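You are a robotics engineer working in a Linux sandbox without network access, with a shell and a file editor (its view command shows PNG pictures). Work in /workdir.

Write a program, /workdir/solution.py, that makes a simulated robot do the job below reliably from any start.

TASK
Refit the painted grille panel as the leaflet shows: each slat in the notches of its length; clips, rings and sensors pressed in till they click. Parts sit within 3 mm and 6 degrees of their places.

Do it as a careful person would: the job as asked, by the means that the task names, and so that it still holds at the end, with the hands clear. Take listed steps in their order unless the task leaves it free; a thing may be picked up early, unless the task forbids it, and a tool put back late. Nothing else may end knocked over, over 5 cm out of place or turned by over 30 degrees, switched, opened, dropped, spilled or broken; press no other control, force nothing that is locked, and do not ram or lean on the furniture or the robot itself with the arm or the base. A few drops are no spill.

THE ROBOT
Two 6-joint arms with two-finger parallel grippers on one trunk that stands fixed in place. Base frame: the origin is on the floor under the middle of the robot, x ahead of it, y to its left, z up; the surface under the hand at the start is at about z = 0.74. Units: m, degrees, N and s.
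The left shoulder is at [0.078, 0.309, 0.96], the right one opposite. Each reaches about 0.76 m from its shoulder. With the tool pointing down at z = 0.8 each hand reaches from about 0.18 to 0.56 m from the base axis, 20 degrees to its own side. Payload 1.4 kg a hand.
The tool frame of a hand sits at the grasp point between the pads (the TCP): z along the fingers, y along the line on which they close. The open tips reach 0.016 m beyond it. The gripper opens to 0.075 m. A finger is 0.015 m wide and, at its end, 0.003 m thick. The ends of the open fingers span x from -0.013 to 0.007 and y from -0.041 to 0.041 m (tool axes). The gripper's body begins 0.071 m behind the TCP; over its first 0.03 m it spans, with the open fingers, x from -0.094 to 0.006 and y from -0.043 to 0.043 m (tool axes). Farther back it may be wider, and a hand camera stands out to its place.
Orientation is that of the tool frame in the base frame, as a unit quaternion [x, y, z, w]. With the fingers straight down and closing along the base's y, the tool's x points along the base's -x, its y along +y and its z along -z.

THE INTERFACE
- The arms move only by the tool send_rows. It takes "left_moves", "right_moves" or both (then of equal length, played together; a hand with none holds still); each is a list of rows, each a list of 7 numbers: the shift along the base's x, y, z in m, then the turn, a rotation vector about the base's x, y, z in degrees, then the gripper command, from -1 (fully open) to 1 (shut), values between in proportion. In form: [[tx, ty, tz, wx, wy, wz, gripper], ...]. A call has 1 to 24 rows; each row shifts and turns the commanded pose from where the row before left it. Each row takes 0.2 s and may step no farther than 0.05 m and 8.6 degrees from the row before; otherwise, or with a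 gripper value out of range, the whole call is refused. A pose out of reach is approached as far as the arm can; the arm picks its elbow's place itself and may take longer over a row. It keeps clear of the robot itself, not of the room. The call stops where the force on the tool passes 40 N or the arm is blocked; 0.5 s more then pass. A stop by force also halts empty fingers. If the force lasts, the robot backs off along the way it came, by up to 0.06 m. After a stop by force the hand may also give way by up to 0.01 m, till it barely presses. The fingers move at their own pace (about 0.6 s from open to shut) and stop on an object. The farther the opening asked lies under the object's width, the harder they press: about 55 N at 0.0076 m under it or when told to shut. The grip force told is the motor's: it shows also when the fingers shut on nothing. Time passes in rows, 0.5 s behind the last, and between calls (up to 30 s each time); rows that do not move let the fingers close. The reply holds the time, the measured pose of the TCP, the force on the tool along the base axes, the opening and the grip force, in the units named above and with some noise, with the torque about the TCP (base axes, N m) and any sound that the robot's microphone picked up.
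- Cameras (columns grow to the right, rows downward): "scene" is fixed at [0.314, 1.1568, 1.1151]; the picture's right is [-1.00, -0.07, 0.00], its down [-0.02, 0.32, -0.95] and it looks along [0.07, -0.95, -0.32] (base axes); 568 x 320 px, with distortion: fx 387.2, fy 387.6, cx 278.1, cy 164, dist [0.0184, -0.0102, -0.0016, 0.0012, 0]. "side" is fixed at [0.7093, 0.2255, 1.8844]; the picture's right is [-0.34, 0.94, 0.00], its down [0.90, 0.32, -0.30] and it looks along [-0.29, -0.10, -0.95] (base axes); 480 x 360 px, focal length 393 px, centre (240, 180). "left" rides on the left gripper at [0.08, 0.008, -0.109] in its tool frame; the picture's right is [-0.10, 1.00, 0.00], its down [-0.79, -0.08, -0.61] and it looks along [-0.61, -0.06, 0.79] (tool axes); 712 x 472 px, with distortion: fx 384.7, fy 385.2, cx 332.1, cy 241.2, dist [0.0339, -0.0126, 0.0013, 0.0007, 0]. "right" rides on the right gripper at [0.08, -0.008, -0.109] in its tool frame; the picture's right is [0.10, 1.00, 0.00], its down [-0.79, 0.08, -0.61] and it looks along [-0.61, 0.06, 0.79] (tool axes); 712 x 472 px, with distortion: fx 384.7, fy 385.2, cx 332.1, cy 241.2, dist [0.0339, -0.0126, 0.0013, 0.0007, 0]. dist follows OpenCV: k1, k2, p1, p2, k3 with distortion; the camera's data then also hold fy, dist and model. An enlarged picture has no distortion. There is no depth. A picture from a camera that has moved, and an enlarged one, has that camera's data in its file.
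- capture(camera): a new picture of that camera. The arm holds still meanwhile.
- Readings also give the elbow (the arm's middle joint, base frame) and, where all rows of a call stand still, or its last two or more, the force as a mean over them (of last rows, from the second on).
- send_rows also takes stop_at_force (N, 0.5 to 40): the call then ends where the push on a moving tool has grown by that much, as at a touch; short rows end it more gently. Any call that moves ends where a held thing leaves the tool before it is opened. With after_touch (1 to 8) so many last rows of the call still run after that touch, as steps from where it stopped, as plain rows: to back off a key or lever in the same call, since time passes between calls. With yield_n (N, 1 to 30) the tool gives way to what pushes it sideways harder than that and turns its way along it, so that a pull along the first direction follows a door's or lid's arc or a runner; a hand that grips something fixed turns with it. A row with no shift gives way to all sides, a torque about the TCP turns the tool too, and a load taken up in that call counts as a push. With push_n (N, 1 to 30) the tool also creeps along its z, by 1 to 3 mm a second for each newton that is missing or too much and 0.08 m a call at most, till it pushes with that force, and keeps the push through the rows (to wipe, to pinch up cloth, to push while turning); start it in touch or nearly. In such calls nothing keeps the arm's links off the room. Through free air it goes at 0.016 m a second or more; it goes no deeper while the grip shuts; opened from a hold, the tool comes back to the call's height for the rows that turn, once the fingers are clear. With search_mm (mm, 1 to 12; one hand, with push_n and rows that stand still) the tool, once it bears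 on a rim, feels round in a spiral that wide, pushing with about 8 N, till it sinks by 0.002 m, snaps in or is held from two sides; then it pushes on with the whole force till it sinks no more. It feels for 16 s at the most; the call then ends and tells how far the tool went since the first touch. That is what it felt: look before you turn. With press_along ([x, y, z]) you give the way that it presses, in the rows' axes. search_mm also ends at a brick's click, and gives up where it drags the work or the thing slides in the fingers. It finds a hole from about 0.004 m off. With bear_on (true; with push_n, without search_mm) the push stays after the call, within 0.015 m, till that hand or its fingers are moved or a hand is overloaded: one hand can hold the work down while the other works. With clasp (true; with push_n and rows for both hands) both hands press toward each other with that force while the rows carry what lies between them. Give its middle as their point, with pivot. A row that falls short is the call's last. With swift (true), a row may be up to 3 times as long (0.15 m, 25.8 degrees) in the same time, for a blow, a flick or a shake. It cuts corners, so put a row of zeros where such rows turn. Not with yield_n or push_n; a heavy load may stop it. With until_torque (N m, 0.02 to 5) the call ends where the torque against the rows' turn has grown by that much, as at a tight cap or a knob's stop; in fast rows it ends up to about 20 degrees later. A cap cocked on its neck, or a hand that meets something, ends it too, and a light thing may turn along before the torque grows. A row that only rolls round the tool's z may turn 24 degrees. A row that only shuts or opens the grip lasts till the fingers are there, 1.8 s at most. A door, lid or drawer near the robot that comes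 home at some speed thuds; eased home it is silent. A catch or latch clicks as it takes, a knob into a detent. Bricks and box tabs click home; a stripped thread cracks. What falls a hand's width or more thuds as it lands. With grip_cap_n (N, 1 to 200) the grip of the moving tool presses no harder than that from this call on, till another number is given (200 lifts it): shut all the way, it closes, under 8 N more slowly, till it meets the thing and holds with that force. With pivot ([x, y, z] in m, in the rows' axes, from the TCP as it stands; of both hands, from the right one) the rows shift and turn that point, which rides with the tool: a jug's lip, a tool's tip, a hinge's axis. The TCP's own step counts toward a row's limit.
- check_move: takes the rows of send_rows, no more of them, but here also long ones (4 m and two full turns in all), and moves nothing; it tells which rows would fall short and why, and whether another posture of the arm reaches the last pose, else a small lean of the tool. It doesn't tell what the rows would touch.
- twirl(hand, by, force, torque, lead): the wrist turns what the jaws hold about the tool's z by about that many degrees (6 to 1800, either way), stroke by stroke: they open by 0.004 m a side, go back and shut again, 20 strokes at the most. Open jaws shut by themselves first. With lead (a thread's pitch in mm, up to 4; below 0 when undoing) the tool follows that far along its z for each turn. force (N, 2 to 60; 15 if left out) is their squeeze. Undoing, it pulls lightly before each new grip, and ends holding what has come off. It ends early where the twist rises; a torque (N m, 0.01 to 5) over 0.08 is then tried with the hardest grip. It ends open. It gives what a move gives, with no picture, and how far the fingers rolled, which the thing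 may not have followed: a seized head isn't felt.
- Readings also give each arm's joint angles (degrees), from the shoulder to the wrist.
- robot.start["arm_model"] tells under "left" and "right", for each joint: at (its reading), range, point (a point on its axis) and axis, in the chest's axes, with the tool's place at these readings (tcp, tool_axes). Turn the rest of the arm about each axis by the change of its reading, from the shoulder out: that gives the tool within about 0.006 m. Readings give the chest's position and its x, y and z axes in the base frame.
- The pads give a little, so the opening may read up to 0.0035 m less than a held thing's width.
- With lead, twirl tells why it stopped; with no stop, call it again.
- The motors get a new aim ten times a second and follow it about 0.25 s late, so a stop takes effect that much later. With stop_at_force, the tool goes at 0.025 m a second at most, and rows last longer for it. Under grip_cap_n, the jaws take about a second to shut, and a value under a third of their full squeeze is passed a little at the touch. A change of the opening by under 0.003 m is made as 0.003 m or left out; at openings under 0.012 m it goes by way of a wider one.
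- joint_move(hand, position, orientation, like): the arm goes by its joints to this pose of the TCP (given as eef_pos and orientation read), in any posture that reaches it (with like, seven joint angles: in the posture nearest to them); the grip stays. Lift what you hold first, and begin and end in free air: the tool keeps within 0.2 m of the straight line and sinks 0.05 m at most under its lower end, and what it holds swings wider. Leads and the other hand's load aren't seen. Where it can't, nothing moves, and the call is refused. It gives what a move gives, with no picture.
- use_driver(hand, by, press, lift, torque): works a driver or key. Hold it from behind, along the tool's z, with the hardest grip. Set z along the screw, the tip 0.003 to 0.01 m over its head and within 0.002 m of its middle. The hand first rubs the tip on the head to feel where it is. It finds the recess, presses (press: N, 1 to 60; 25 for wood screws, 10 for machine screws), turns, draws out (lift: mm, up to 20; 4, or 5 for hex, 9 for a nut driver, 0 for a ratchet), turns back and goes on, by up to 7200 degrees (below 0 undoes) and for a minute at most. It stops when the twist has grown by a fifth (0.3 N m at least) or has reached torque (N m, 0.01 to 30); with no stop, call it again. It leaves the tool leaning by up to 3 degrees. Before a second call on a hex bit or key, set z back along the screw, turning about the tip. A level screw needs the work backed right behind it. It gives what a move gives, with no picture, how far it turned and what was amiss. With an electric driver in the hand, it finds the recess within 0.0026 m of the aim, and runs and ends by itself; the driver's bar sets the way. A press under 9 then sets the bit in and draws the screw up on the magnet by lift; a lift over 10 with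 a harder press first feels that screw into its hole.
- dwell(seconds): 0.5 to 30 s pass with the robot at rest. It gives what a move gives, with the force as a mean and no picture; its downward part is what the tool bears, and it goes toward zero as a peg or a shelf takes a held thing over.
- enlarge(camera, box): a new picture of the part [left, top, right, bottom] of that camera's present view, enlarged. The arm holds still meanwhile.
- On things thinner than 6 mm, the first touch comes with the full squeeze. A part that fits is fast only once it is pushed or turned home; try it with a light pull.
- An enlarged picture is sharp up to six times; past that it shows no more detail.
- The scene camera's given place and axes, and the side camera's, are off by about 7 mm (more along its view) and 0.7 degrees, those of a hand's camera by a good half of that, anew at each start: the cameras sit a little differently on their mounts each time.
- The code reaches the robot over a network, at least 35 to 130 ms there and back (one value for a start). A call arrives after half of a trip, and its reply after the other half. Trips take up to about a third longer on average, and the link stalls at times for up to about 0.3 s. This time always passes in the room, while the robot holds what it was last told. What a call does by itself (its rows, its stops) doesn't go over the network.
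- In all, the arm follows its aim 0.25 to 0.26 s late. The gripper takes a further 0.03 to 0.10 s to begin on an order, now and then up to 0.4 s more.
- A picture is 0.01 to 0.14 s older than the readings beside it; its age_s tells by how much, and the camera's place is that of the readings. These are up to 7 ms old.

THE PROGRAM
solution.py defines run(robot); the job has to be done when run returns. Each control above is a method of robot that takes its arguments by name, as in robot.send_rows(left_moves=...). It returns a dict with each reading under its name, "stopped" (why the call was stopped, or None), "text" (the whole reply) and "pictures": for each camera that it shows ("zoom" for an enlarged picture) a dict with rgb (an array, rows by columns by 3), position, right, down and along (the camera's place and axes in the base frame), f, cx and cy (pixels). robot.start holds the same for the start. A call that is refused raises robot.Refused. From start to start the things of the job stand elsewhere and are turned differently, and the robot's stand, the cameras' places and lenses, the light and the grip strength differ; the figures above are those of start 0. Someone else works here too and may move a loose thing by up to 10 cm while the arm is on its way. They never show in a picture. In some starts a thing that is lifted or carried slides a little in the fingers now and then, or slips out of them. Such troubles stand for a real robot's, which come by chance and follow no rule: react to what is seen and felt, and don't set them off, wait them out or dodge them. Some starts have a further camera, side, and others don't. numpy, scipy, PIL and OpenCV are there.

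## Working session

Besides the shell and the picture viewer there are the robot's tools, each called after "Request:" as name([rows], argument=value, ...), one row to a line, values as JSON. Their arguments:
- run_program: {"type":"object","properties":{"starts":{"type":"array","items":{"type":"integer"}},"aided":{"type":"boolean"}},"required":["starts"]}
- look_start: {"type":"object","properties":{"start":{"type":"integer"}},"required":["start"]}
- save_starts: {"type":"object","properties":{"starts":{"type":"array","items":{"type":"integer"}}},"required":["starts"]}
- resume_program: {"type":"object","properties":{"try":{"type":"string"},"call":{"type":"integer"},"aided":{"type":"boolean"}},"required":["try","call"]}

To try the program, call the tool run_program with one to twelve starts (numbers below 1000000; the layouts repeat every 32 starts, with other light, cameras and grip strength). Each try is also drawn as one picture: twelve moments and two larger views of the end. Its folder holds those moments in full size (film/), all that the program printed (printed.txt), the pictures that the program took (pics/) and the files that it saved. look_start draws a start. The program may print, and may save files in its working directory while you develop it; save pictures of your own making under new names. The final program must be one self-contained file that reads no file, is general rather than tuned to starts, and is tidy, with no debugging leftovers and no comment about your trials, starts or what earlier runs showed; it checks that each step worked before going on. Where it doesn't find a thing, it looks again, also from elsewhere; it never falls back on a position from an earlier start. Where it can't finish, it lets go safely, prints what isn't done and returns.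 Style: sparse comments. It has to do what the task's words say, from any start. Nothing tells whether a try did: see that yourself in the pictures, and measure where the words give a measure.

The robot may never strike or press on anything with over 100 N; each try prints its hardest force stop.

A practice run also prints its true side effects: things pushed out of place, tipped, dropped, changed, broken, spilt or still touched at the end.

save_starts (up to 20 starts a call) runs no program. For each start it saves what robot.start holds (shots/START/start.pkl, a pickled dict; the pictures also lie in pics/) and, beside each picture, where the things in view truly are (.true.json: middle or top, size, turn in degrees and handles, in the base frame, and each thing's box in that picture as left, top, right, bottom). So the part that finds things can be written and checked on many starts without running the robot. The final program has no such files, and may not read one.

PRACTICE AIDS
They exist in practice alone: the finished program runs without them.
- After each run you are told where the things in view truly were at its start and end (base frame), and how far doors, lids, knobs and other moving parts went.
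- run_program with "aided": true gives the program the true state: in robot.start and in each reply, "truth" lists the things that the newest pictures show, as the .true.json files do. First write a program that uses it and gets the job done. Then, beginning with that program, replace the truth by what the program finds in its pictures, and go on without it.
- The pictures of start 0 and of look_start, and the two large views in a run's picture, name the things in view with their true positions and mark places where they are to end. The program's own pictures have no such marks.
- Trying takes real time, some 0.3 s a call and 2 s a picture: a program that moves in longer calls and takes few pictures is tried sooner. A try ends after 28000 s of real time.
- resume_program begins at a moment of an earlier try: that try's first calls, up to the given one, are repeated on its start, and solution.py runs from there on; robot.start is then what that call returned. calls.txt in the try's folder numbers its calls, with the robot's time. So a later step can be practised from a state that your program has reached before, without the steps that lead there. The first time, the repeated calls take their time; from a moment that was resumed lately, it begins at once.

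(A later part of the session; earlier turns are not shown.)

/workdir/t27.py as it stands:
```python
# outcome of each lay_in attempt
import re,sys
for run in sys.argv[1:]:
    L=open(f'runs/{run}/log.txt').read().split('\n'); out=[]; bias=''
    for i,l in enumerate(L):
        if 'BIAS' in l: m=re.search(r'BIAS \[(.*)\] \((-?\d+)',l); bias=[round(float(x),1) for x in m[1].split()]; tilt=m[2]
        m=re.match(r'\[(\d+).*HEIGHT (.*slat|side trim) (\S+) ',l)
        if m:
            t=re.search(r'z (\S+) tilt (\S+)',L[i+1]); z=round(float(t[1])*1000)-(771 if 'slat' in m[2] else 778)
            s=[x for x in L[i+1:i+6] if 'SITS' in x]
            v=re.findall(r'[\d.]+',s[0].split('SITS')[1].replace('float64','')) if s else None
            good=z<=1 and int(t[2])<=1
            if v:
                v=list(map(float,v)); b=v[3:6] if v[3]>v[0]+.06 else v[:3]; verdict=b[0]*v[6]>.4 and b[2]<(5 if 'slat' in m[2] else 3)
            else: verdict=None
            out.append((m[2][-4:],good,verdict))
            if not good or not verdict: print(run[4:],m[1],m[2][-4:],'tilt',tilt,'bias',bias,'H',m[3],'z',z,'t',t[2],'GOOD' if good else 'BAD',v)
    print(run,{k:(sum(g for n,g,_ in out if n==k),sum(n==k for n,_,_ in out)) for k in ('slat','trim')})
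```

```bash
cd /workdir; sed -i "s/re.findall(r'\[\\\\d.\]+',/re.findall(r'\\\\d+\\\\.?\\\\d*',/" t27.py; python3 t27.py 015_start{34,35,39,10,11}
```

```text
start34 93 slat tilt 0 bias [2.7, 1.2, 0.1] H -2.3 z 0 t 0 GOOD [0.51, 23.0, 1.2, 0.6, 26.0, 5.0, 0.82]
start34 106 slat tilt 0 bias [0.0, 0.0, 0.0] H -2.1 z 0 t 0 GOOD [0.47, 25.0, 1.0, 0.72, 21.0, 6.6, 0.83]
start34 283 slat tilt 0 bias [2.5, 0.2, -1.4] H -0.4 z 0 t 0 GOOD [0.54, 25.0, 1.0, 0.55, 25.0, 0.8, 0.72]
start34 334 slat tilt 0 bias [0.0, 0.0, 0.0] H 0.3 z 5 t 3 BAD [0.7, 25.0, 0.9, 0.74, 21.0, 1.5, 0.7]
start34 379 slat tilt 0 bias [0.3, -1.0, -0.0] H 0.2 z 0 t 0 GOOD [0.65, 27.0, 1.8, 0.8, 27.0, 6.4, 1.0]
start34 391 slat tilt 0 bias [0.0, 0.0, 0.0] H 2.8 z 5 t 3 BAD [0.63, 26.0, 1.9, 0.78, 29.0, 3.1, 1.0]
start34 417 slat tilt 0 bias [3.1, -0.3, -0.5] H 0.2 z 0 t 0 GOOD [0.5, 25.0, 1.1, 0.8, 27.0, 6.8, 1.0]
start34 429 slat tilt 0 bias [0.0, 0.0, 0.0] H 7.5 z 10 t 1 BAD None
start34 454 slat tilt 0 bias [0.0, 0.0, 0.0] H 1.7 z 5 t 3 BAD [0.71, 26.0, 1.4, 0.8, 28.0, 6.7, 1.0]
start34 548 trim tilt 30 bias [-0.2, -1.7, 0.5] H 4.3 z 8 t 1 BAD None
start34 601 trim tilt 54 bias [-0.9, 0.2, -0.7] H 0.4 z 1 t 1 GOOD [0.52, 27.0, 0.7, 0.82, 38.0, 4.2, 1.0]
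start34 623 trim tilt 55 bias [-1.9, -1.0, 0.1] H 4.7 z 8 t 2 BAD None
start34 635 trim tilt 55 bias [0.0, 0.0, 0.0] H 3.5 z 8 t 1 BAD None
start34 671 trim tilt 55 bias [-1.3, 1.7, 0.2] H 3.9 z 8 t 2 BAD None
start34 709 trim tilt 56 bias [-1.2, 1.7, -0.9] H 5.4 z 7 t 1 BAD None
start34 720 trim tilt 56 bias [0.0, 0.0, 0.0] H -1.0 z 0 t 0 GOOD [0.45, 38.0, 1.4, 0.88, 44.0, 3.1, 1.0]
015_start34 {'slat': (22, 26), 'trim': (16, 21)}
start35 75 slat tilt 12 bias [-1.1, -0.1, 1.3] H -0.9 z 0 t 0 GOOD [0.49, 40.0, 1.4, 0.92, 30.0, 12.4, 1.0]
start35 88 slat tilt 12 bias [0.0, 0.0, 0.0] H 1.9 z 5 t 3 BAD [0.65, 32.0, 1.1, 0.81, 27.0, 2.0, 1.0]
start35 101 slat tilt 12 bias [3.1, -1.2, -1.5] H 7.2 z 10 t 0 BAD None
start35 128 slat tilt 12 bias [-0.3, 1.2, 0.9] H 0.4 z 5 t 3 BAD [0.59, 33.0, 0.9, 0.71, 35.0, 4.7, 1.0]
start35 141 slat tilt 12 bias [0.0, 0.0, 0.0] H 0.7 z 4 t 2 BAD [0.78, 34.0, 1.5, 0.75, 30.0, 2.3, 1.0]
start35 173 slat tilt 0 bias [2.8, 0.9, -1.0] H -0.3 z 0 t 0 GOOD [0.63, 28.0, 2.1, 0.72, 28.0, 5.3, 1.0]
start35 186 slat tilt 0 bias [0.0, 0.0, 0.0] H 6.0 z 10 t 2 BAD None
start35 223 slat tilt 0 bias [-3.2, -1.4, 0.2] H 0.2 z 5 t 3 BAD [0.72, 33.0, 1.7, 0.89, 27.0, 9.8, 1.0]
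start35 236 slat tilt 0 bias [0.0, 0.0, 0.0] H 5.2 z 10 t 2 BAD None
start35 249 slat tilt 0 bias [0.0, 0.0, 0.0] H 3.5 z 5 t 3 BAD None
start35 303 slat tilt 0 bias [0.5, -1.2, 0.5] H -1.5 z 0 t 1 GOOD [0.72, 31.0, 0.7, 0.88, 25.0, 10.6, 1.0]
start35 327 slat tilt 0 bias [-2.4, -0.3, -0.5] H -1.0 z 0 t 1 GOOD [0.75, 35.0, 1.0, 0.9, 25.0, 11.2, 1.0]
start35 339 slat tilt 0 bias [0.0, 0.0, 0.0] H 6.2 z 10 t 2 BAD None
start35 352 slat tilt 0 bias [0.0, 0.0, 0.0] H -2.2 z 0 t 1 GOOD [0.68, 32.0, 1.8, 0.77, 26.0, 9.0, 1.0]
start35 378 slat tilt 0 bias [0.0, 0.0, 0.0] H 6.0 z 10 t 2 BAD None
start35 445 slat tilt 0 bias [-1.1, -1.2, 0.5] H -1.1 z 0 t 1 GOOD [0.7, 31.0, 0.8, 0.88, 25.0, 10.0, 1.0]
start35 468 slat tilt 0 bias [0.0, 0.0, 0.0] H 7.2 z 10 t 3 BAD None
start35 482 slat tilt 0 bias [0.0, 0.0, 0.0] H 7.0 z 10 t 2 BAD None
start35 495 slat tilt 0 bias [0.0, 0.0, 0.0] H 6.3 z 10 t 2 BAD None
start35 506 slat tilt 0 bias [0.0, 0.0, 0.0] H -1.0 z 0 t 1 GOOD [0.59, 36.0, 0.6, 0.89, 25.0, 10.9, 1.0]
start35 545 trim tilt 30 bias [-2.2, -0.8, 1.0] H 3.4 z 7 t 0 BAD None
start35 669 trim tilt 50 bias [-0.0, 1.3, -0.5] H 5.5 z 8 t 2 BAD None
start35 714 trim tilt 50 bias [-1.4, -1.4, -0.7] H -0.1 z 0 t 0 GOOD [0.54, 51.0, 2.5, 0.85, 52.0, 6.1, 1.0]
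015_start35 {'slat': (18, 31), 'trim': (16, 18)}
start39 180 slat tilt 0 bias [1.2, 0.8, 0.5] H 4.6 z 5 t 3 BAD None
start39 193 slat tilt 0 bias [0.0, 0.0, 0.0] H -0.2 z 1 t 1 GOOD [0.54, 29.0, 1.9, 0.68, 29.0, 5.3, 1.0]
start39 204 slat tilt 0 bias [0.0, 0.0, 0.0] H 4.1 z 5 t 3 BAD None
start39 218 slat tilt 0 bias [0.0, 0.0, 0.0] H -0.2 z 0 t 0 GOOD [0.48, 26.0, 1.6, 0.71, 29.0, 6.6, 1.0]
start39 230 slat tilt 0 bias [-2.0, -0.8, -0.8] H -0.8 z 0 t 1 GOOD [0.6, 31.0, 1.4, 0.78, 24.0, 9.4, 1.0]
start39 243 slat tilt 0 bias [0.0, 0.0, 0.0] H -0.7 z 0 t 1 GOOD [0.71, 31.0, 1.5, 0.79, 25.0, 5.8, 1.0]
start39 256 slat tilt 0 bias [0.0, 0.0, 0.0] H -1.3 z 0 t 1 GOOD [0.65, 30.0, 1.5, 0.78, 24.0, 9.6, 1.0]
start39 267 slat tilt 0 bias [-0.1, 0.2, 1.4] H 3.6 z 5 t 3 BAD None
start39 278 slat tilt 0 bias [0.0, 0.0, 0.0] H -0.3 z 1 t 1 GOOD [0.52, 30.0, 1.6, 0.71, 30.0, 6.0, 1.0]
start39 304 slat tilt 0 bias [0.0, 0.0, 0.0] H 4.2 z 5 t 3 BAD None
start39 317 slat tilt 0 bias [0.0, 0.0, 0.0] H -1.0 z 0 t 1 GOOD [0.69, 30.0, 1.0, 0.78, 24.0, 9.1, 1.0]
start39 359 slat tilt 0 bias [2.1, -1.1, 1.1] H -1.2 z 0 t 1 GOOD [0.73, 31.0, 1.5, 0.86, 24.0, 8.9, 1.0]
start39 372 slat tilt 0 bias [0.0, 0.0, 0.0] H 6.6 z 10 t 2 BAD None
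start39 383 slat tilt 0 bias [0.0, 0.0, 0.0] H 6.1 z 10 t 1 BAD None
start39 408 slat tilt 0 bias [-1.6, -0.7, -0.3] H 4.3 z 5 t 3 BAD None
start39 422 slat tilt 0 bias [0.0, 0.0, 0.0] H -0.7 z 1 t 1 GOOD [0.66, 31.0, 1.7, 0.74, 24.0, 7.0, 1.0]
start39 434 slat tilt 0 bias [0.0, 0.0, 0.0] H -1.6 z 0 t 0 GOOD [0.59, 30.0, 1.7, 0.74, 24.0, 7.7, 1.0]
start39 447 slat tilt 0 bias [1.9, 0.9, 0.8] H 0.2 z 5 t 3 BAD [0.77, 27.0, 1.5, 0.77, 27.0, 1.9, 1.0]
start39 458 slat tilt 0 bias [0.0, 0.0, 0.0] H 3.6 z 10 t 3 BAD None
start39 470 slat tilt 0 bias [0.0, 0.0, 0.0] H 1.1 z 6 t 4 BAD [0.78, 33.0, 1.7, 0.82, 28.0, 3.7, 1.0]
start39 517 slat tilt 0 bias [0.7, -0.4, -0.8] H -2.8 z 0 t 0 GOOD [0.31, 25.0, 0.5, 0.75, 30.0, 7.9, 1.0]
start39 540 slat tilt 0 bias [2.2, -1.4, 0.2] H -1.1 z 2 t 1 BAD [0.56, 30.0, 0.9, 0.79, 32.0, 5.6, 1.0]
start39 824 trim tilt 30 bias [0.3, -1.5, 0.7] H 8.6 z 12 t 1 BAD None
015_start39 {'slat': (22, 33), 'trim': (14, 15)}
start10 91 slat tilt -24 bias [-2.5, 0.0, -1.1] H -1.5 z 0 t 2 BAD [0.63, 30.0, 1.6, 0.77, 31.0, 4.6, 1.0]
start10 107 slat tilt -23 bias [1.3, 1.0, -0.2] H 3.5 z 7 t 2 BAD None
start10 122 slat tilt -23 bias [0.0, 0.0, 0.0] H -1.0 z 2 t 1 BAD [0.74, 32.0, 1.3, 0.74, 32.0, 2.5, 1.0]
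start10 161 slat tilt 7 bias [3.2, 1.0, -0.5] H 3.3 z 5 t 3 BAD None
start10 174 slat tilt 7 bias [0.0, 0.0, 0.0] H 0.9 z 2 t 2 BAD [0.73, 27.0, 1.5, 0.73, 27.0, 2.3, 1.0]
start10 187 slat tilt 7 bias [0.5, 0.8, 1.0] H 1.2 z 2 t 1 BAD [0.71, 22.0, 1.2, 0.76, 23.0, 2.1, 1.0]
start10 200 slat tilt 7 bias [3.0, -1.1, 0.7] H 7.2 z 10 t 2 BAD None
start10 214 slat tilt 7 bias [0.0, 0.0, 0.0] H 7.9 z 10 t 2 BAD None
start10 227 slat tilt 7 bias [0.0, 0.0, 0.0] H 7.2 z 10 t 2 BAD None
start10 254 slat tilt 7 bias [0.0, 0.0, 0.0] H 7.1 z 10 t 2 BAD None
start10 267 slat tilt 7 bias [0.0, 0.0, 0.0] H 7.0 z 10 t 2 BAD None
start10 312 slat tilt 0 bias [-2.5, 1.2, -0.8] H 6.7 z 10 t 1 BAD None
start10 336 slat tilt 0 bias [2.5, -0.6, 1.4] H 4.2 z 10 t 1 BAD None
start10 350 slat tilt 0 bias [0.0, 0.0, 0.0] H 5.2 z 10 t 2 BAD None
start10 362 slat tilt 0 bias [0.0, 0.0, 0.0] H 5.3 z 10 t 1 BAD None
start10 376 slat tilt 0 bias [0.0, 0.0, 0.0] H 4.6 z 10 t 1 BAD None
start10 425 slat tilt -12 bias [0.7, -0.5, 0.5] H -1.6 z 1 t 1 GOOD [0.6, 20.0, 0.9, 0.74, 24.0, 5.2, 0.83]
start10 438 slat tilt -12 bias [0.0, 0.0, 0.0] H -0.5 z 2 t 1 BAD [0.56, 21.0, 1.0, 0.79, 25.0, 3.6, 0.85]
start10 451 slat tilt -12 bias [-2.4, -0.8, 1.1] H 4.2 z 6 t 3 BAD None
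start10 529 slat tilt 0 bias [1.0, 1.0, 0.8] H 5.2 z 10 t 1 BAD None
start10 581 trim tilt 30 bias [-0.8, -1.3, -0.1] H -0.4 z 0 t 0 GOOD [0.83, 63.0, 1.3, 0.89, 63.0, 3.0, 1.0]
start10 709 trim tilt 50 bias [0.2, -1.1, -0.5] H 1.7 z 0 t 0 GOOD [0.39, 54.0, 0.8, 0.71, 52.0, 3.1, 1.0]
015_start10 {'slat': (13, 32), 'trim': (15, 15)}
start11 85 slat tilt 0 bias [-3.3, -1.1, 1.3] H -2.4 z 0 t 0 GOOD [0.63, 32.0, 1.7, 0.88, 25.0, 10.2, 1.0]
start11 96 slat tilt 0 bias [0.0, 0.0, 0.0] H -1.7 z 0 t 0 GOOD [0.58, 28.0, 1.7, 0.84, 25.0, 9.9, 1.0]
start11 109 slat tilt 0 bias [0.0, 0.0, 0.0] H 5.7 z 10 t 1 BAD None
start11 123 slat tilt 0 bias [0.0, 0.0, 0.0] H -1.9 z 0 t 0 GOOD [0.48, 38.0, 0.9, 0.92, 25.0, 10.5, 1.0]
start11 136 slat tilt 0 bias [-3.0, -1.1, 1.3] H -2.2 z 1 t 1 GOOD [0.65, 32.0, 1.3, 0.92, 25.0, 10.3, 1.0]
start11 149 slat tilt 0 bias [0.0, 0.0, 0.0] H -1.7 z 0 t 1 GOOD [0.53, 40.0, 1.1, 0.9, 28.0, 9.2, 1.0]
start11 175 slat tilt 0 bias [0.0, 0.0, 0.0] H 5.5 z 10 t 1 BAD None
start11 217 slat tilt 0 bias [0.9, -0.4, 0.0] H -0.0 z 0 t 0 GOOD [0.64, 32.0, 1.9, 0.88, 25.0, 9.7, 1.0]
start11 240 slat tilt 0 bias [1.1, -0.7, -1.1] H 0.5 z 0 t 1 GOOD [0.56, 40.0, 1.0, 0.92, 29.0, 9.0, 1.0]
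start11 251 slat tilt 0 bias [0.0, 0.0, 0.0] H -0.8 z 0 t 0 GOOD [0.64, 32.0, 1.7, 0.72, 34.0, 5.3, 1.0]
start11 264 slat tilt 0 bias [0.0, 0.0, 0.0] H -1.2 z 0 t 1 GOOD [0.56, 40.0, 1.0, 0.91, 28.0, 9.7, 1.0]
start11 275 slat tilt 0 bias [2.0, 0.5, 0.0] H 5.9 z 10 t 2 BAD None
start11 302 slat tilt 0 bias [0.0, 0.0, 0.0] H -1.0 z 0 t 1 GOOD [0.74, 33.0, 1.5, 0.96, 25.0, 10.7, 1.0]
start11 314 slat tilt 0 bias [0.0, 0.0, 0.0] H -1.4 z 0 t 1 GOOD [0.61, 38.0, 0.9, 0.82, 25.0, 9.8, 1.0]
start11 328 slat tilt 0 bias [0.0, 0.0, 0.0] H -0.8 z 0 t 1 GOOD [0.56, 41.0, 1.1, 0.96, 28.0, 9.2, 1.0]
start11 357 slat tilt 0 bias [2.2, 0.1, 1.4] H -1.8 z 0 t 1 GOOD [0.66, 36.0, 0.8, 0.92, 28.0, 12.3, 1.0]
start11 370 slat tilt 0 bias [0.0, 0.0, 0.0] H -1.0 z 0 t 1 GOOD [0.55, 39.0, 1.2, 0.91, 27.0, 10.9, 1.0]
start11 382 slat tilt 0 bias [0.0, 0.0, 0.0] H -0.6 z 0 t 1 GOOD [0.75, 35.0, 1.8, 0.91, 28.0, 11.4, 1.0]
start11 395 slat tilt 0 bias [-2.1, 0.2, -0.0] H -0.7 z 0 t 1 GOOD [0.64, 38.0, 1.1, 0.99, 29.0, 11.5, 1.0]
start11 408 slat tilt 0 bias [0.0, 0.0, 0.0] H -1.1 z 0 t 1 GOOD [0.6, 37.0, 1.6, 0.96, 29.0, 11.6, 1.0]
start11 421 slat tilt 0 bias [0.0, 0.0, 0.0] H -1.2 z 0 t 1 GOOD [0.72, 34.0, 1.2, 0.91, 27.0, 11.0, 1.0]
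start11 434 slat tilt 0 bias [-1.0, 0.3, -0.8] H -0.1 z 0 t 1 GOOD [0.74, 33.0, 1.6, 0.91, 28.0, 10.5, 1.0]
start11 447 slat tilt 0 bias [0.0, 0.0, 0.0] H -1.4 z 0 t 1 GOOD [0.72, 34.0, 1.3, 0.91, 27.0, 11.1, 1.0]
start11 460 slat tilt 0 bias [0.0, 0.0, 0.0] H -1.1 z 0 t 1 GOOD [0.59, 31.0, 1.5, 0.9, 24.0, 12.9, 1.0]
start11 471 slat tilt 0 bias [0.0, 0.0, 0.0] H 6.3 z 10 t 2 BAD None
start11 485 slat tilt 0 bias [0.0, 0.0, 0.0] H -1.4 z 0 t 1 GOOD [0.75, 35.0, 1.6, 0.93, 29.0, 10.8, 1.0]
start11 498 slat tilt 0 bias [0.0, 0.0, 0.0] H 5.8 z 10 t 3 BAD None
start11 511 slat tilt 0 bias [0.0, 0.0, 0.0] H -1.3 z 0 t 2 BAD [0.75, 36.0, 1.3, 0.87, 29.0, 9.6, 1.0]
start11 553 slat tilt 0 bias [-0.2, -0.7, -1.3] H -3.0 z 3 t 2 BAD [0.57, 37.0, 1.2, 0.93, 31.0, 7.9, 1.0]
start11 566 slat tilt 0 bias [0.0, 0.0, 0.0] H 1.6 z 10 t 2 BAD [0.24, 35.0, 0.9, 0.9, 33.0, 6.1, 1.0]
start11 579 slat tilt 0 bias [0.0, 0.0, 0.0] H -2.9 z 4 t 2 BAD [0.73, 37.0, 1.3, 0.86, 31.0, 5.8, 1.0]
start11 590 slat tilt 0 bias [2.8, -0.2, -1.1] H -4.2 z 1 t 1 GOOD [0.64, 37.0, 1.5, 0.88, 29.0, 10.8, 1.0]
start11 603 slat tilt 0 bias [0.0, 0.0, 0.0] H -0.7 z 5 t 4 BAD [0.33, 34.0, 0.9, 0.85, 31.0, 3.7, 1.0]
start11 616 slat tilt 0 bias [0.0, 0.0, 0.0] H -1.2 z 3 t 5 BAD [0.56, 24.0, 0.8, 0.92, 18.0, 8.0, 1.0]
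start11 628 slat tilt 0 bias [0.0, 0.0, 0.0] H -0.4 z 4 t 5 BAD [0.2, 43.0, 0.9, 0.19, 44.0, 2.7, 0.95]
start11 641 slat tilt 0 bias [0.0, 0.0, 0.0] H -0.9 z 3 t 5 BAD [0.46, 30.0, 0.7, 0.85, 27.0, 6.9, 1.0]
start11 712 slat tilt 1 bias [1.2, -0.9, 1.2] H 5.5 z 5 t 3 BAD None
start11 723 slat tilt 1 bias [0.0, 0.0, 0.0] H 6.0 z 5 t 4 BAD None
start11 736 slat tilt 1 bias [0.0, 0.0, 0.0] H 6.3 z 5 t 4 BAD None
start11 749 slat tilt 1 bias [0.0, 0.0, 0.0] H 6.2 z 5 t 4 BAD None
start11 955 trim tilt 37 bias [-2.4, 1.1, -0.9] H 0.8 z 1 t 3 BAD [0.84, 58.0, 1.4, 0.83, 57.0, 1.4, 1.0]
start11 967 trim tilt 39 bias [-2.0, -1.7, -0.6] H 9.1 z 13 t 2 BAD None
015_start11 {'slat': (33, 50), 'trim': (13, 15)}
```

```bash
cd /workdir && ls src exp runs | head -100 && wc -l src/* && cat src/i_hands.py
```

```text
exp:
first.py
ins.py
job.py
survey.py

runs:
002_start0
004_start0
005_start0
006_start0
006_start1
006_start7
007_start0
008_start0
009_start1
010_start0
010_start1
010_start2
010_start3
010_start4
010_start5
010_start6
010_start7
011_start0
011_start1
012_start0
012_start1
013_start0
013_start1
013_start2
013_start3
014_start0
014_start1
014_start3206
014_start3207
014_start3208
014_start3209
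014_start4
014_start5
015_start10
015_start11
015_start12
015_start34
015_start35
015_start39

src:
a_geom.py
b_shapes.py
c_vision.py
d_search.py
e_arm.py
f_plan.py
g_bench.py
h_grasp.py
i_hands.py
j_job.py
   107 src/a_geom.py
   353 src/b_shapes.py
   284 src/c_vision.py
   281 src/d_search.py
   262 src/e_arm.py
    96 src/f_plan.py
   251 src/g_bench.py
   112 src/h_grasp.py
   310 src/i_hands.py
   170 src/j_job.py
  2226 total


# ---------------------------------------------------------------- taking and putting parts

AIMS = grid(span(7 * MM, 0.5 * MM), span(7 * MM, 0.5 * MM))

# Stages in mm and degrees: rows, the first end's height, the slant, the shift along, and how far it is rocked aside and swung.
LAYING_A_SLAT = np.array([(0, 12, 4.5, 4.5, 0, 0), (1, 11.6, 4.5, 4.5, 1.6, 0), (23, 3, 4.5, 4.5, 2.6, 0), (6, 0, 4.5, -7.5, 0, 0),
                          (3, -1, 3.6, -7.5, 0, 0.8), (45, -2, -1.2, -7.5, 0, 1.3), (15, -3, -0.5, 0, 0, 0.9), (3, -3.5, 0, 0, 0, 0)])
LAYING_A_TRIM = np.array([(0, 8, 9, -3, 0, 0), (6, 4, 9, -3, 1.2, 0), (18, 1.5, 9, 4, 2.2, 0), (6, 0.5, 4.5, 1, 0, 1.4),
                          (36, 0, -1.5, -1, 0, 2.4), (6, -3, 0, 0, 0, 0)])


def way_out(tool, height):
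    """The tool's pose once it has risen, along its pads, till the fingertips are at this height."""
    up = unit(UP - tool[:3, 1] * tool[2, 1])
    return shift(*up * (height - apply(tool, TIP_CORNERS)[:, 2].min())) @ tool


def enters(tips):
    """How likely a part whose tip comes down at each of tips is to enter a seat that lies at each of AIMS."""
    return 1 / (1 + (np.linalg.norm(tips[..., None, :] - AIMS, axis=-1) / (1.4 * MM)) ** 6)


class Hands(Bench):
    def others(self, part):
        return self.fixtures() + self.placed(part)

    def refute(self, part):
        self.refuted.append(part)
        raise Gone(part, "isn't where it was")

    def identify(self, part, kinds):
        """Tells a slat's length from a view that shows both of its ends."""
        views = []
        for _ in range(3):
            views.append(self.view_of(part.middle + grid((-0.15, 0.15), (-0.02, 0.02), [0]) @ spin(heading(part.T[:3, 0]))[:3, :3].T, 0.27, unlike=views))
            best, *rest = sorted((fit_resting(views[-1], kind, part.T, self.others(part), 10 * MM) for kind in kinds), key=lambda seen: -seen.score)
            note("identify", [(s.kind.name, round(s.score, 2), round(s.sight, 2)) for s in [best] + rest])
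            keep("ident%d" % _REC.n, (pack(views[-1]), best.kind.name, best.T))
            if best.score < 0.4:
                self.refute(part)
            part.kind, part.T = best.kind, raised(best.T, part.T[2, 3] - best.T[2, 3])
            if best.sight > 0.97 and all(best.score > 1.12 * other.score for other in rest):
                return
        raise Gone(part, "can't be told from the others")

    def spot(self, arm, part):
        """Measures a resting part from close by. Its apparent size mends the hand's height."""
        view = self.look(arm)
        rise = 1.5 if part.kind.round else 0.3 if view.located or part.kind in SLATS else 2
        seen = fit_resting(view, part.kind, part.T, self.others(part), 12 * MM, rise * MM, any_way=False)
        if seen.score < 0.6:
            seen = fit_resting(view, part.kind, part.T, self.others(part), 12 * MM, rise * MM)
        note("spot", part.kind.name, round(seen.score, 2), getattr(seen, "dev", ""), "moved", ((seen.middle - part.middle) / MM).round(1), view.located)
        keep("spot%d" % _REC.n, (pack(view), part.kind.name, seen.T, part.T))
        if seen.edges < (0.4 if part.astray else 0.5) or seen.score < 0.25:
            arm.failures.append(arm.tool)
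            self.refute(part)
        higher = seen.middle[2] - part.middle[2]
        part.T, part.score = raised(seen.T, -higher), max(seen.score, part.score)
        arm.error[2] -= higher

    def approach(self, arm, part, prices):
        """Brings the open hand over a part. prices: what each grip will cost afterwards. Returns the pose to grip at."""
        G, own = grips(part.kind)
        limit = np.inf
        for look in range(4):
            cost, poses, openings = takings(arm, part.kind, part.T, G, self.relief())
            cost = cost + own + prices
            if not cost.min() < limit:
                break
            limit = min(limit, cost.min() + 5)
            k = (cost + look * np.linalg.norm(gap(arm.tool, poses)[:, 3:], axis=1) / (5 * DEG)).argmin()
            hover = way_out(poses[k], max(part.corners[:, 2].max() + 14 * MM, TALLEST + 3 * MM))
            miss = gap(arm.tool, hover)
            note("take", arm.side, part.kind.name, "cost", round(cost[k], 1), "tilt", attitude(poses[k]), "miss", (miss / UNITS).round(1))
            if look and norm(miss[:3]) < 14 * MM and norm(miss[3:]) < 12 * DEG:
                if openings[k] != arm.opening:
                    arm.grip(openings[k])
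                arm.settle(hover, 1.2 * MM, tries=2)
                return poses[k]
            self.travel(arm, hover, openings[k])
            self.spot(arm, part)
        arm.failures.append(arm.tool)
        raise Trouble(f"a {part.kind.name} can't be reached as planned")

    def take(self, arm, part, prices):
        goal = self.approach(arm, part, prices)
        hover, opening = arm.tool, arm.opening
        blocked = arm.move(goal, pace=10 * MM) or gap(goal, arm.tool)[2] > 6 * MM
        if not blocked:
            arm.settle(goal, 1.0 * MM, tries=2)
            note("at part", (gap(arm.tool, goal) / UNITS).round(1))
            arm.grip(0)
            note("gripped", round(arm.width / MM, 1))
            if part.kind is TRIM and arm.width > TRIM.width + 2 * MM:
                # The pads have caught its plate, so the hand is lower than reckoned.
                arm.grip(opening)
                arm.error[2] -= 3.5 * MM
                arm.settle(goal, 1.0 * MM, tries=2)
                arm.grip(0)
                note("gripped again", round(arm.width / MM, 1))
        if blocked or not -4.5 * MM < arm.width - part.kind.width < 0.4 * MM:
            arm.grip(opening)
            arm.withdraw(hover)
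            arm.failures.append(goal)
            raise Gone(part, "wasn't gripped")
        hold = squared(part.kind, inv(arm.tool) @ part.T)
        arm.load, arm.hold, arm.origin = part, hold @ spin(np.pi * (hold[0, 0] > 0)), arm.tool
        arm.move(raised(arm.tool, 25 * MM), pace=10 * MM)
        self.check_hold(arm, first=True)

    def check_hold(self, arm, first=False):
        """Measures how the part lies in the hand. Returns whether the panel showed where the hand is."""
        view, part = self.look(arm), arm.load
        tool = view.T @ inv(arm.mount)
        pads, start = apply(tool, PADS), tool @ arm.hold
        if part.kind.round:
            sigma = np.array([1.5 * MM, 0.5 * MM, 1.2 * MM, 0.7 * DEG, 2 * DEG, 0.7 * DEG])
        else:
            sigma = np.array([1.0 * MM, 0.4 * MM, 0.3 * MM, 0.4 * DEG, 0.2 * DEG, 0.5 * DEG])
        fit = refine([view], part.shape, start, scatter(tool, sigma * (1 if first else 0.5)), pads, self.others(part))
        if fit.score < 0.6:
            swivel = 8 if part.kind.round else 1 if part.kind in SLATS else 4
            slid = pin_down([view], part.shape, start, scatter(tool, (4 * MM, 0.6 * MM, 3 * MM, DEG, swivel * DEG, DEG)), pads, self.others(part), 0.9)
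            note("SLID?", round(fit.score, 2), fit.count, round(slid.score, 2), slid.count)
            if slid.score > max(fit.score + 0.2, 0.55) and slid.count > 0.6 * fit.count:
                fit = slid
        note("hold", round(fit.score, 2), fit.count, (gap(shift(*PADS), inv(tool) @ fit.T @ inv(arm.hold) @ shift(*PADS)) / UNITS).round(1), "width", round(arm.width / MM, 1), view.located)
        keep("hold%d" % _REC.n, (pack(view), part.kind.name, fit.T, start))
        if fit.score < 0.33:
            arm.failures.append(arm.origin)
            raise Trouble(f"a {part.kind.name} lies askew in the fingers")
        part.T, arm.hold = fit.T, inv(tool) @ fit.T
        tell(self, part)  # dev
        return view.located

    def present(self, arm, place, posed, dip=0):
        """Brings the held part to posed(its pose at place), and returns that pose at place, dipped by so many degrees at most."""
        part, target = arm.load, None
        relief = self.relief(part)
        for look in range(4):
            if target is None or np.isinf(berth(arm, raised(target, 3.5 * MM)[None] @ inv(arm.hold), part.kind.width + 4 * MM, relief)[0]):
                cost, poses = puttings(arm, part.kind, raised(place, 2.5 * MM), inv(arm.hold)[None], relief, span(dip, 3))
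                note("put", round(cost[0], 1), attitude(poses[0]))
                if np.isinf(cost[0]):
                    arm.failures.append(arm.origin)
                    raise Trouble(f"a {part.kind.name} can't be put in place with this hold")
                target = poses[0] @ arm.hold
                target[:3, 3] = place[:3, 3]
            goal = posed(target) @ inv(arm.hold)
            miss = gap(arm.tool, goal)
            note("present", "miss", (miss / UNITS).round(1))
            if look and norm(miss[:3]) < 6 * MM and norm(miss[3:]) < 3 * DEG:
                break
            if norm(miss[:3]) < 20 * MM and norm(miss[3:]) < 15 * DEG:
                arm.move(goal)
            else:
                self.travel(arm, goal)
            if not self.check_hold(arm) and any(place is seat for seat in part.kind.seats):
                arm.move(raised(goal, 35 * MM))
                self.look(arm)
                arm.move(posed(target) @ inv(arm.hold))
        return target

    def lay_in(self, arm, seat):
        """A long part goes in slanted, with the end under the camera first. That end is drawn against its stop,
        and the other one is swung while it sinks, till it drops."""
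        part, kind = arm.load, arm.load.kind
        inset, stages = (6, LAYING_A_SLAT) if kind in SLATS else (12.25, LAYING_A_TRIM)
        end = shift(kind.ends[1, 0] + inset * MM)
        times = np.cumsum(stages[:, 0])
        rows = np.arange(times[-1] + 1)
        stances = np.array([np.interp(rows, times, column) for column in stages[:, 1:].T]).T
        stances[:, 3:] *= np.sin(rows * np.pi / 3)[:, None]

        def posed(target, height=stances[0, 0] + 4, pitch=kind.slant, along=stances[0, 2], aside=0.0, swing=0.0):
            return target @ end @ shift(along * MM, aside * MM, height * MM) @ spin(swing * DEG) @ turn(1, -pitch * DEG) @ inv(end)

        for attempt in range(4):
            target = self.present(arm, seat, posed)
            poses = [posed(target, *stance) @ inv(arm.hold) for stance in stances]
            arm.move(raised(poses[0], 2 * MM))
            arm.settle(poses[0], 0.7 * MM, tries=3)
            stopped = arm.trace(poses)
            height = gap(target @ inv(arm.hold), arm.tool)[2]
            note("HEIGHT", kind.name, round(height / MM, 1), (gap(target, arm.load.T) / UNITS).round(1), arm.force)
            tell(self, arm.load)  # dev
            if not stopped:
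                arm.trace([poses[-1], raised(arm.tool, -1 * MM)])
                view = self.look(arm)
                part.T = seat
                if height < 3 * MM and (self.sits(part, [view]) or attempt > 1):
                    return
            arm.withdraw(raised(arm.tool, kind.entry + 8 * MM - height))
        arm.failures.append(arm.tool)
        raise Trouble(f"a {kind.name} won't go in")

    def sink(self, arm, goal, heights):
        """Lowers the hand towards goal by stages, circling a little, for as long as it follows. Returns its height over goal."""
        s = np.linspace(0, 1, 9)
        circling = 0.9 * MM * np.sin(np.pi * s) * [np.cos(3 * np.pi * s), np.sin(3 * np.pi * s)]
        for high, low in zip(heights, heights[1:]):
            stopped = arm.trace(shift(*circling, high + s * (low - high)) @ goal)
            height = gap(goal, arm.tool)[2]
            note("    sink", round(low / MM, 1), (gap(goal, arm.tool) / UNITS).round(1), arm.force)
            if stopped or height > low + 2.6 * MM:
                break
        if not stopped and height > low + 1.5 * MM:
            arm.trace([raised(goal, low), raised(goal, height - 1 * MM)])
        return height

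    def feel_in(self, arm, seat):
        """A round part is dipped where it is likeliest to go in, given where earlier dips met the rim.
        The doubt is greatest along the camera's ray, and a tilted hand creeps ahead as it sinks."""
        kind = arm.load.kind
        untried = np.ones(len(AIMS))
        heights = np.r_[kind.entry + 2 * MM, np.linspace(kind.entry - 5 * MM, 0.5 * MM, 1 + int(np.ceil((kind.entry - 5.5 * MM) / (5 * MM))))]
        for dip in range(20):
            if dip % 4 == 0:
                target = self.present(arm, seat, lambda target: raised(target, kind.entry + 7 * MM), dip=9)
                ray = unit(seat[:3, 3] - apply(arm.tool, arm.mount[:3, 3]))[:2]
                spread = np.linalg.cholesky((1.5 * MM) ** 2 * np.eye(2) + (3 * MM) ** 2 * np.outer(ray, ray))
                likely = (1 + (np.linalg.solve(spread, (AIMS + 1.2 * MM * arm.tool[:2, 2]).T) ** 2).sum(0)) ** -2
            aim = AIMS[(enters(AIMS) @ (likely * untried)).argmax()]
            goal = shift(*aim) @ target @ inv(arm.hold)
            arm.move(raised(goal, kind.entry + 3.5 * MM))
            arm.settle(raised(goal, heights[0]), 0.7 * MM, tries=3)
            untried *= 1 - 0.85 * enters(arm.load.T[:2, 3] - seat[:2, 3])
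            note("  dip", dip, (aim / MM).round(1), (gap(goal, arm.tool) / UNITS).round(1))
            height = self.sink(arm, goal, heights)
            note("HEIGHT", kind.name, round(height / MM, 1))
            tell(self, arm.load)  # dev
            if height < (kind.entry - 5 * MM if kind.clicks else 4 * MM):
                return
            arm.move(raised(arm.tool, kind.entry + 3.5 * MM - height))
        arm.failures.append(arm.tool)
        raise Trouble(f"a {kind.name} won't go in")

    def push(self, part, force):
        """Presses with the fingertips on a part that stands in its seat. Returns whether it clicked."""
        relief = self.relief(part)
        options = [(*pushings(arm, part, relief), arm) for arm in self.arms]
        cost, goal, opening, arm = min(options, key=lambda option: option[0] + (option[3].side in self.parked))
        note("push", arm.side, round(cost, 1), attitude(goal))
        if np.isinf(cost):
            raise Trouble(f"a {part.kind.name} can't be pressed")
        hover = raised(goal, 22 * MM)
        self.travel(arm, hover, opening)
        if not self.sits(part, [self.look(arm)]):
            self.confirm(part)
            self.travel(arm, hover, opening)
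            self.look(arm)
        arm.move(raised(goal, 10 * MM))
        arm.settle(raised(goal, 8 * MM), 0.8 * MM, tries=2)
        arm.clicked = False
        arm.press(force)
        note("  pushed", (gap(goal, arm.tool) / UNITS).round(1), arm.clicked, arm.force)
        tell(self, part)  # dev
        arm.withdraw(hover)
        return arm.clicked

    def let_go(self, arm):
        part, arm.load = arm.load, None
        arm.grip(part.kind.width + 7 * MM)
        arm.withdraw(way_out(arm.tool, part.corners[:, 2].max() + 14 * MM))

    def put_back(self, arm):
        """Lays the held part down where it was taken."""
        part = arm.load
        self.travel(arm, raised(arm.origin, 30 * MM))
        sunk = max(TABLE - apply(arm.origin @ arm.hold, part.shape.hull)[:, 2].min(), 0)
        arm.move(raised(arm.origin, sunk + 4 * MM), pace=8 * MM)
        arm.move(raised(arm.origin, sunk), pace=2 * MM)
        self.let_go(arm)
        raise Gone(part, "was put back")

    def lay_down(self, arm, place):
        part = arm.load
        target = self.present(arm, place, lambda target: raised(target, 20 * MM), dip=30 * part.kind.round)
        target = raised(target, TABLE - apply(target, part.shape.hull)[:, 2].min())
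        arm.move(raised(target, 3 * MM) @ inv(arm.hold), pace=8 * MM)
        arm.move(raised(target, -1 * MM) @ inv(arm.hold), pace=2 * MM)
        note("  laid down", (gap(target, part.T) / UNITS).round(1), arm.force)
        self.let_go(arm)
        part.T, part.astray = place, False

    def sits(self, part, views):
        """Whether the views show the part in its seat, rather than on the rim or elsewhere."""
        kind, others = part.kind, self.others(part)
        sigma = (MM, MM, 2 * MM, 2 * DEG, 2 * DEG, DEG) if kind.round else (0.6 * MM, 0.6 * MM, MM, 0.5 * DEG, 0.3 * DEG, 0.3 * DEG)
        seated = refine(views, part.shape, part.T, scatter(part.T, sigma), None, others)
        sigma = (2 * MM, 2 * MM, 5 * MM, 5 * DEG, 5 * DEG, DEG) if kind.round else (2 * MM, 2 * MM, 4 * MM, 0.5 * DEG, 2 * DEG, 0.8 * DEG)
        free = pin_down(views, part.shape, part.T, scatter(part.T, sigma), part.middle, others)
        best = free if free.score > seated.score + 0.06 else seated
        like = np.mean([likeness(view, part.shape, best.T, others)[0] for view in views])
        note("SITS", kind.name, [(round(f.score, 2), f.count, round(kind.apart(f.T, part.T) / MM, 1)) for f in (seated, free)], round(like, 2), [v.located for v in views])
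        keep("seat%d" % _REC.n, (pack(views[-1]), kind.name, best.T, part.T, [pack(v) for v in views[:-1]], [(p.kind.name, p.T) for p in self.parts if p is not part]))
        tell(self, part)  # dev
        return best.score * like > 0.4 and kind.apart(best.T, part.T) < kind.entry / 2

    def confirm(self, part):
        """Looks at a part in its seat from two sides, and from a third if these leave a doubt."""
        views = []
        for _ in range(3):
            views.append(self.view_of(apply(part.T, 1.1 * part.shape.hull), 0.25, unlike=views, axis=part.T[:3, 0] * (not part.kind.round)))
            if len(views) > 1 and self.sits(part, views[-2:]):
                return
        raise Gone(part, "isn't in its seat")
```

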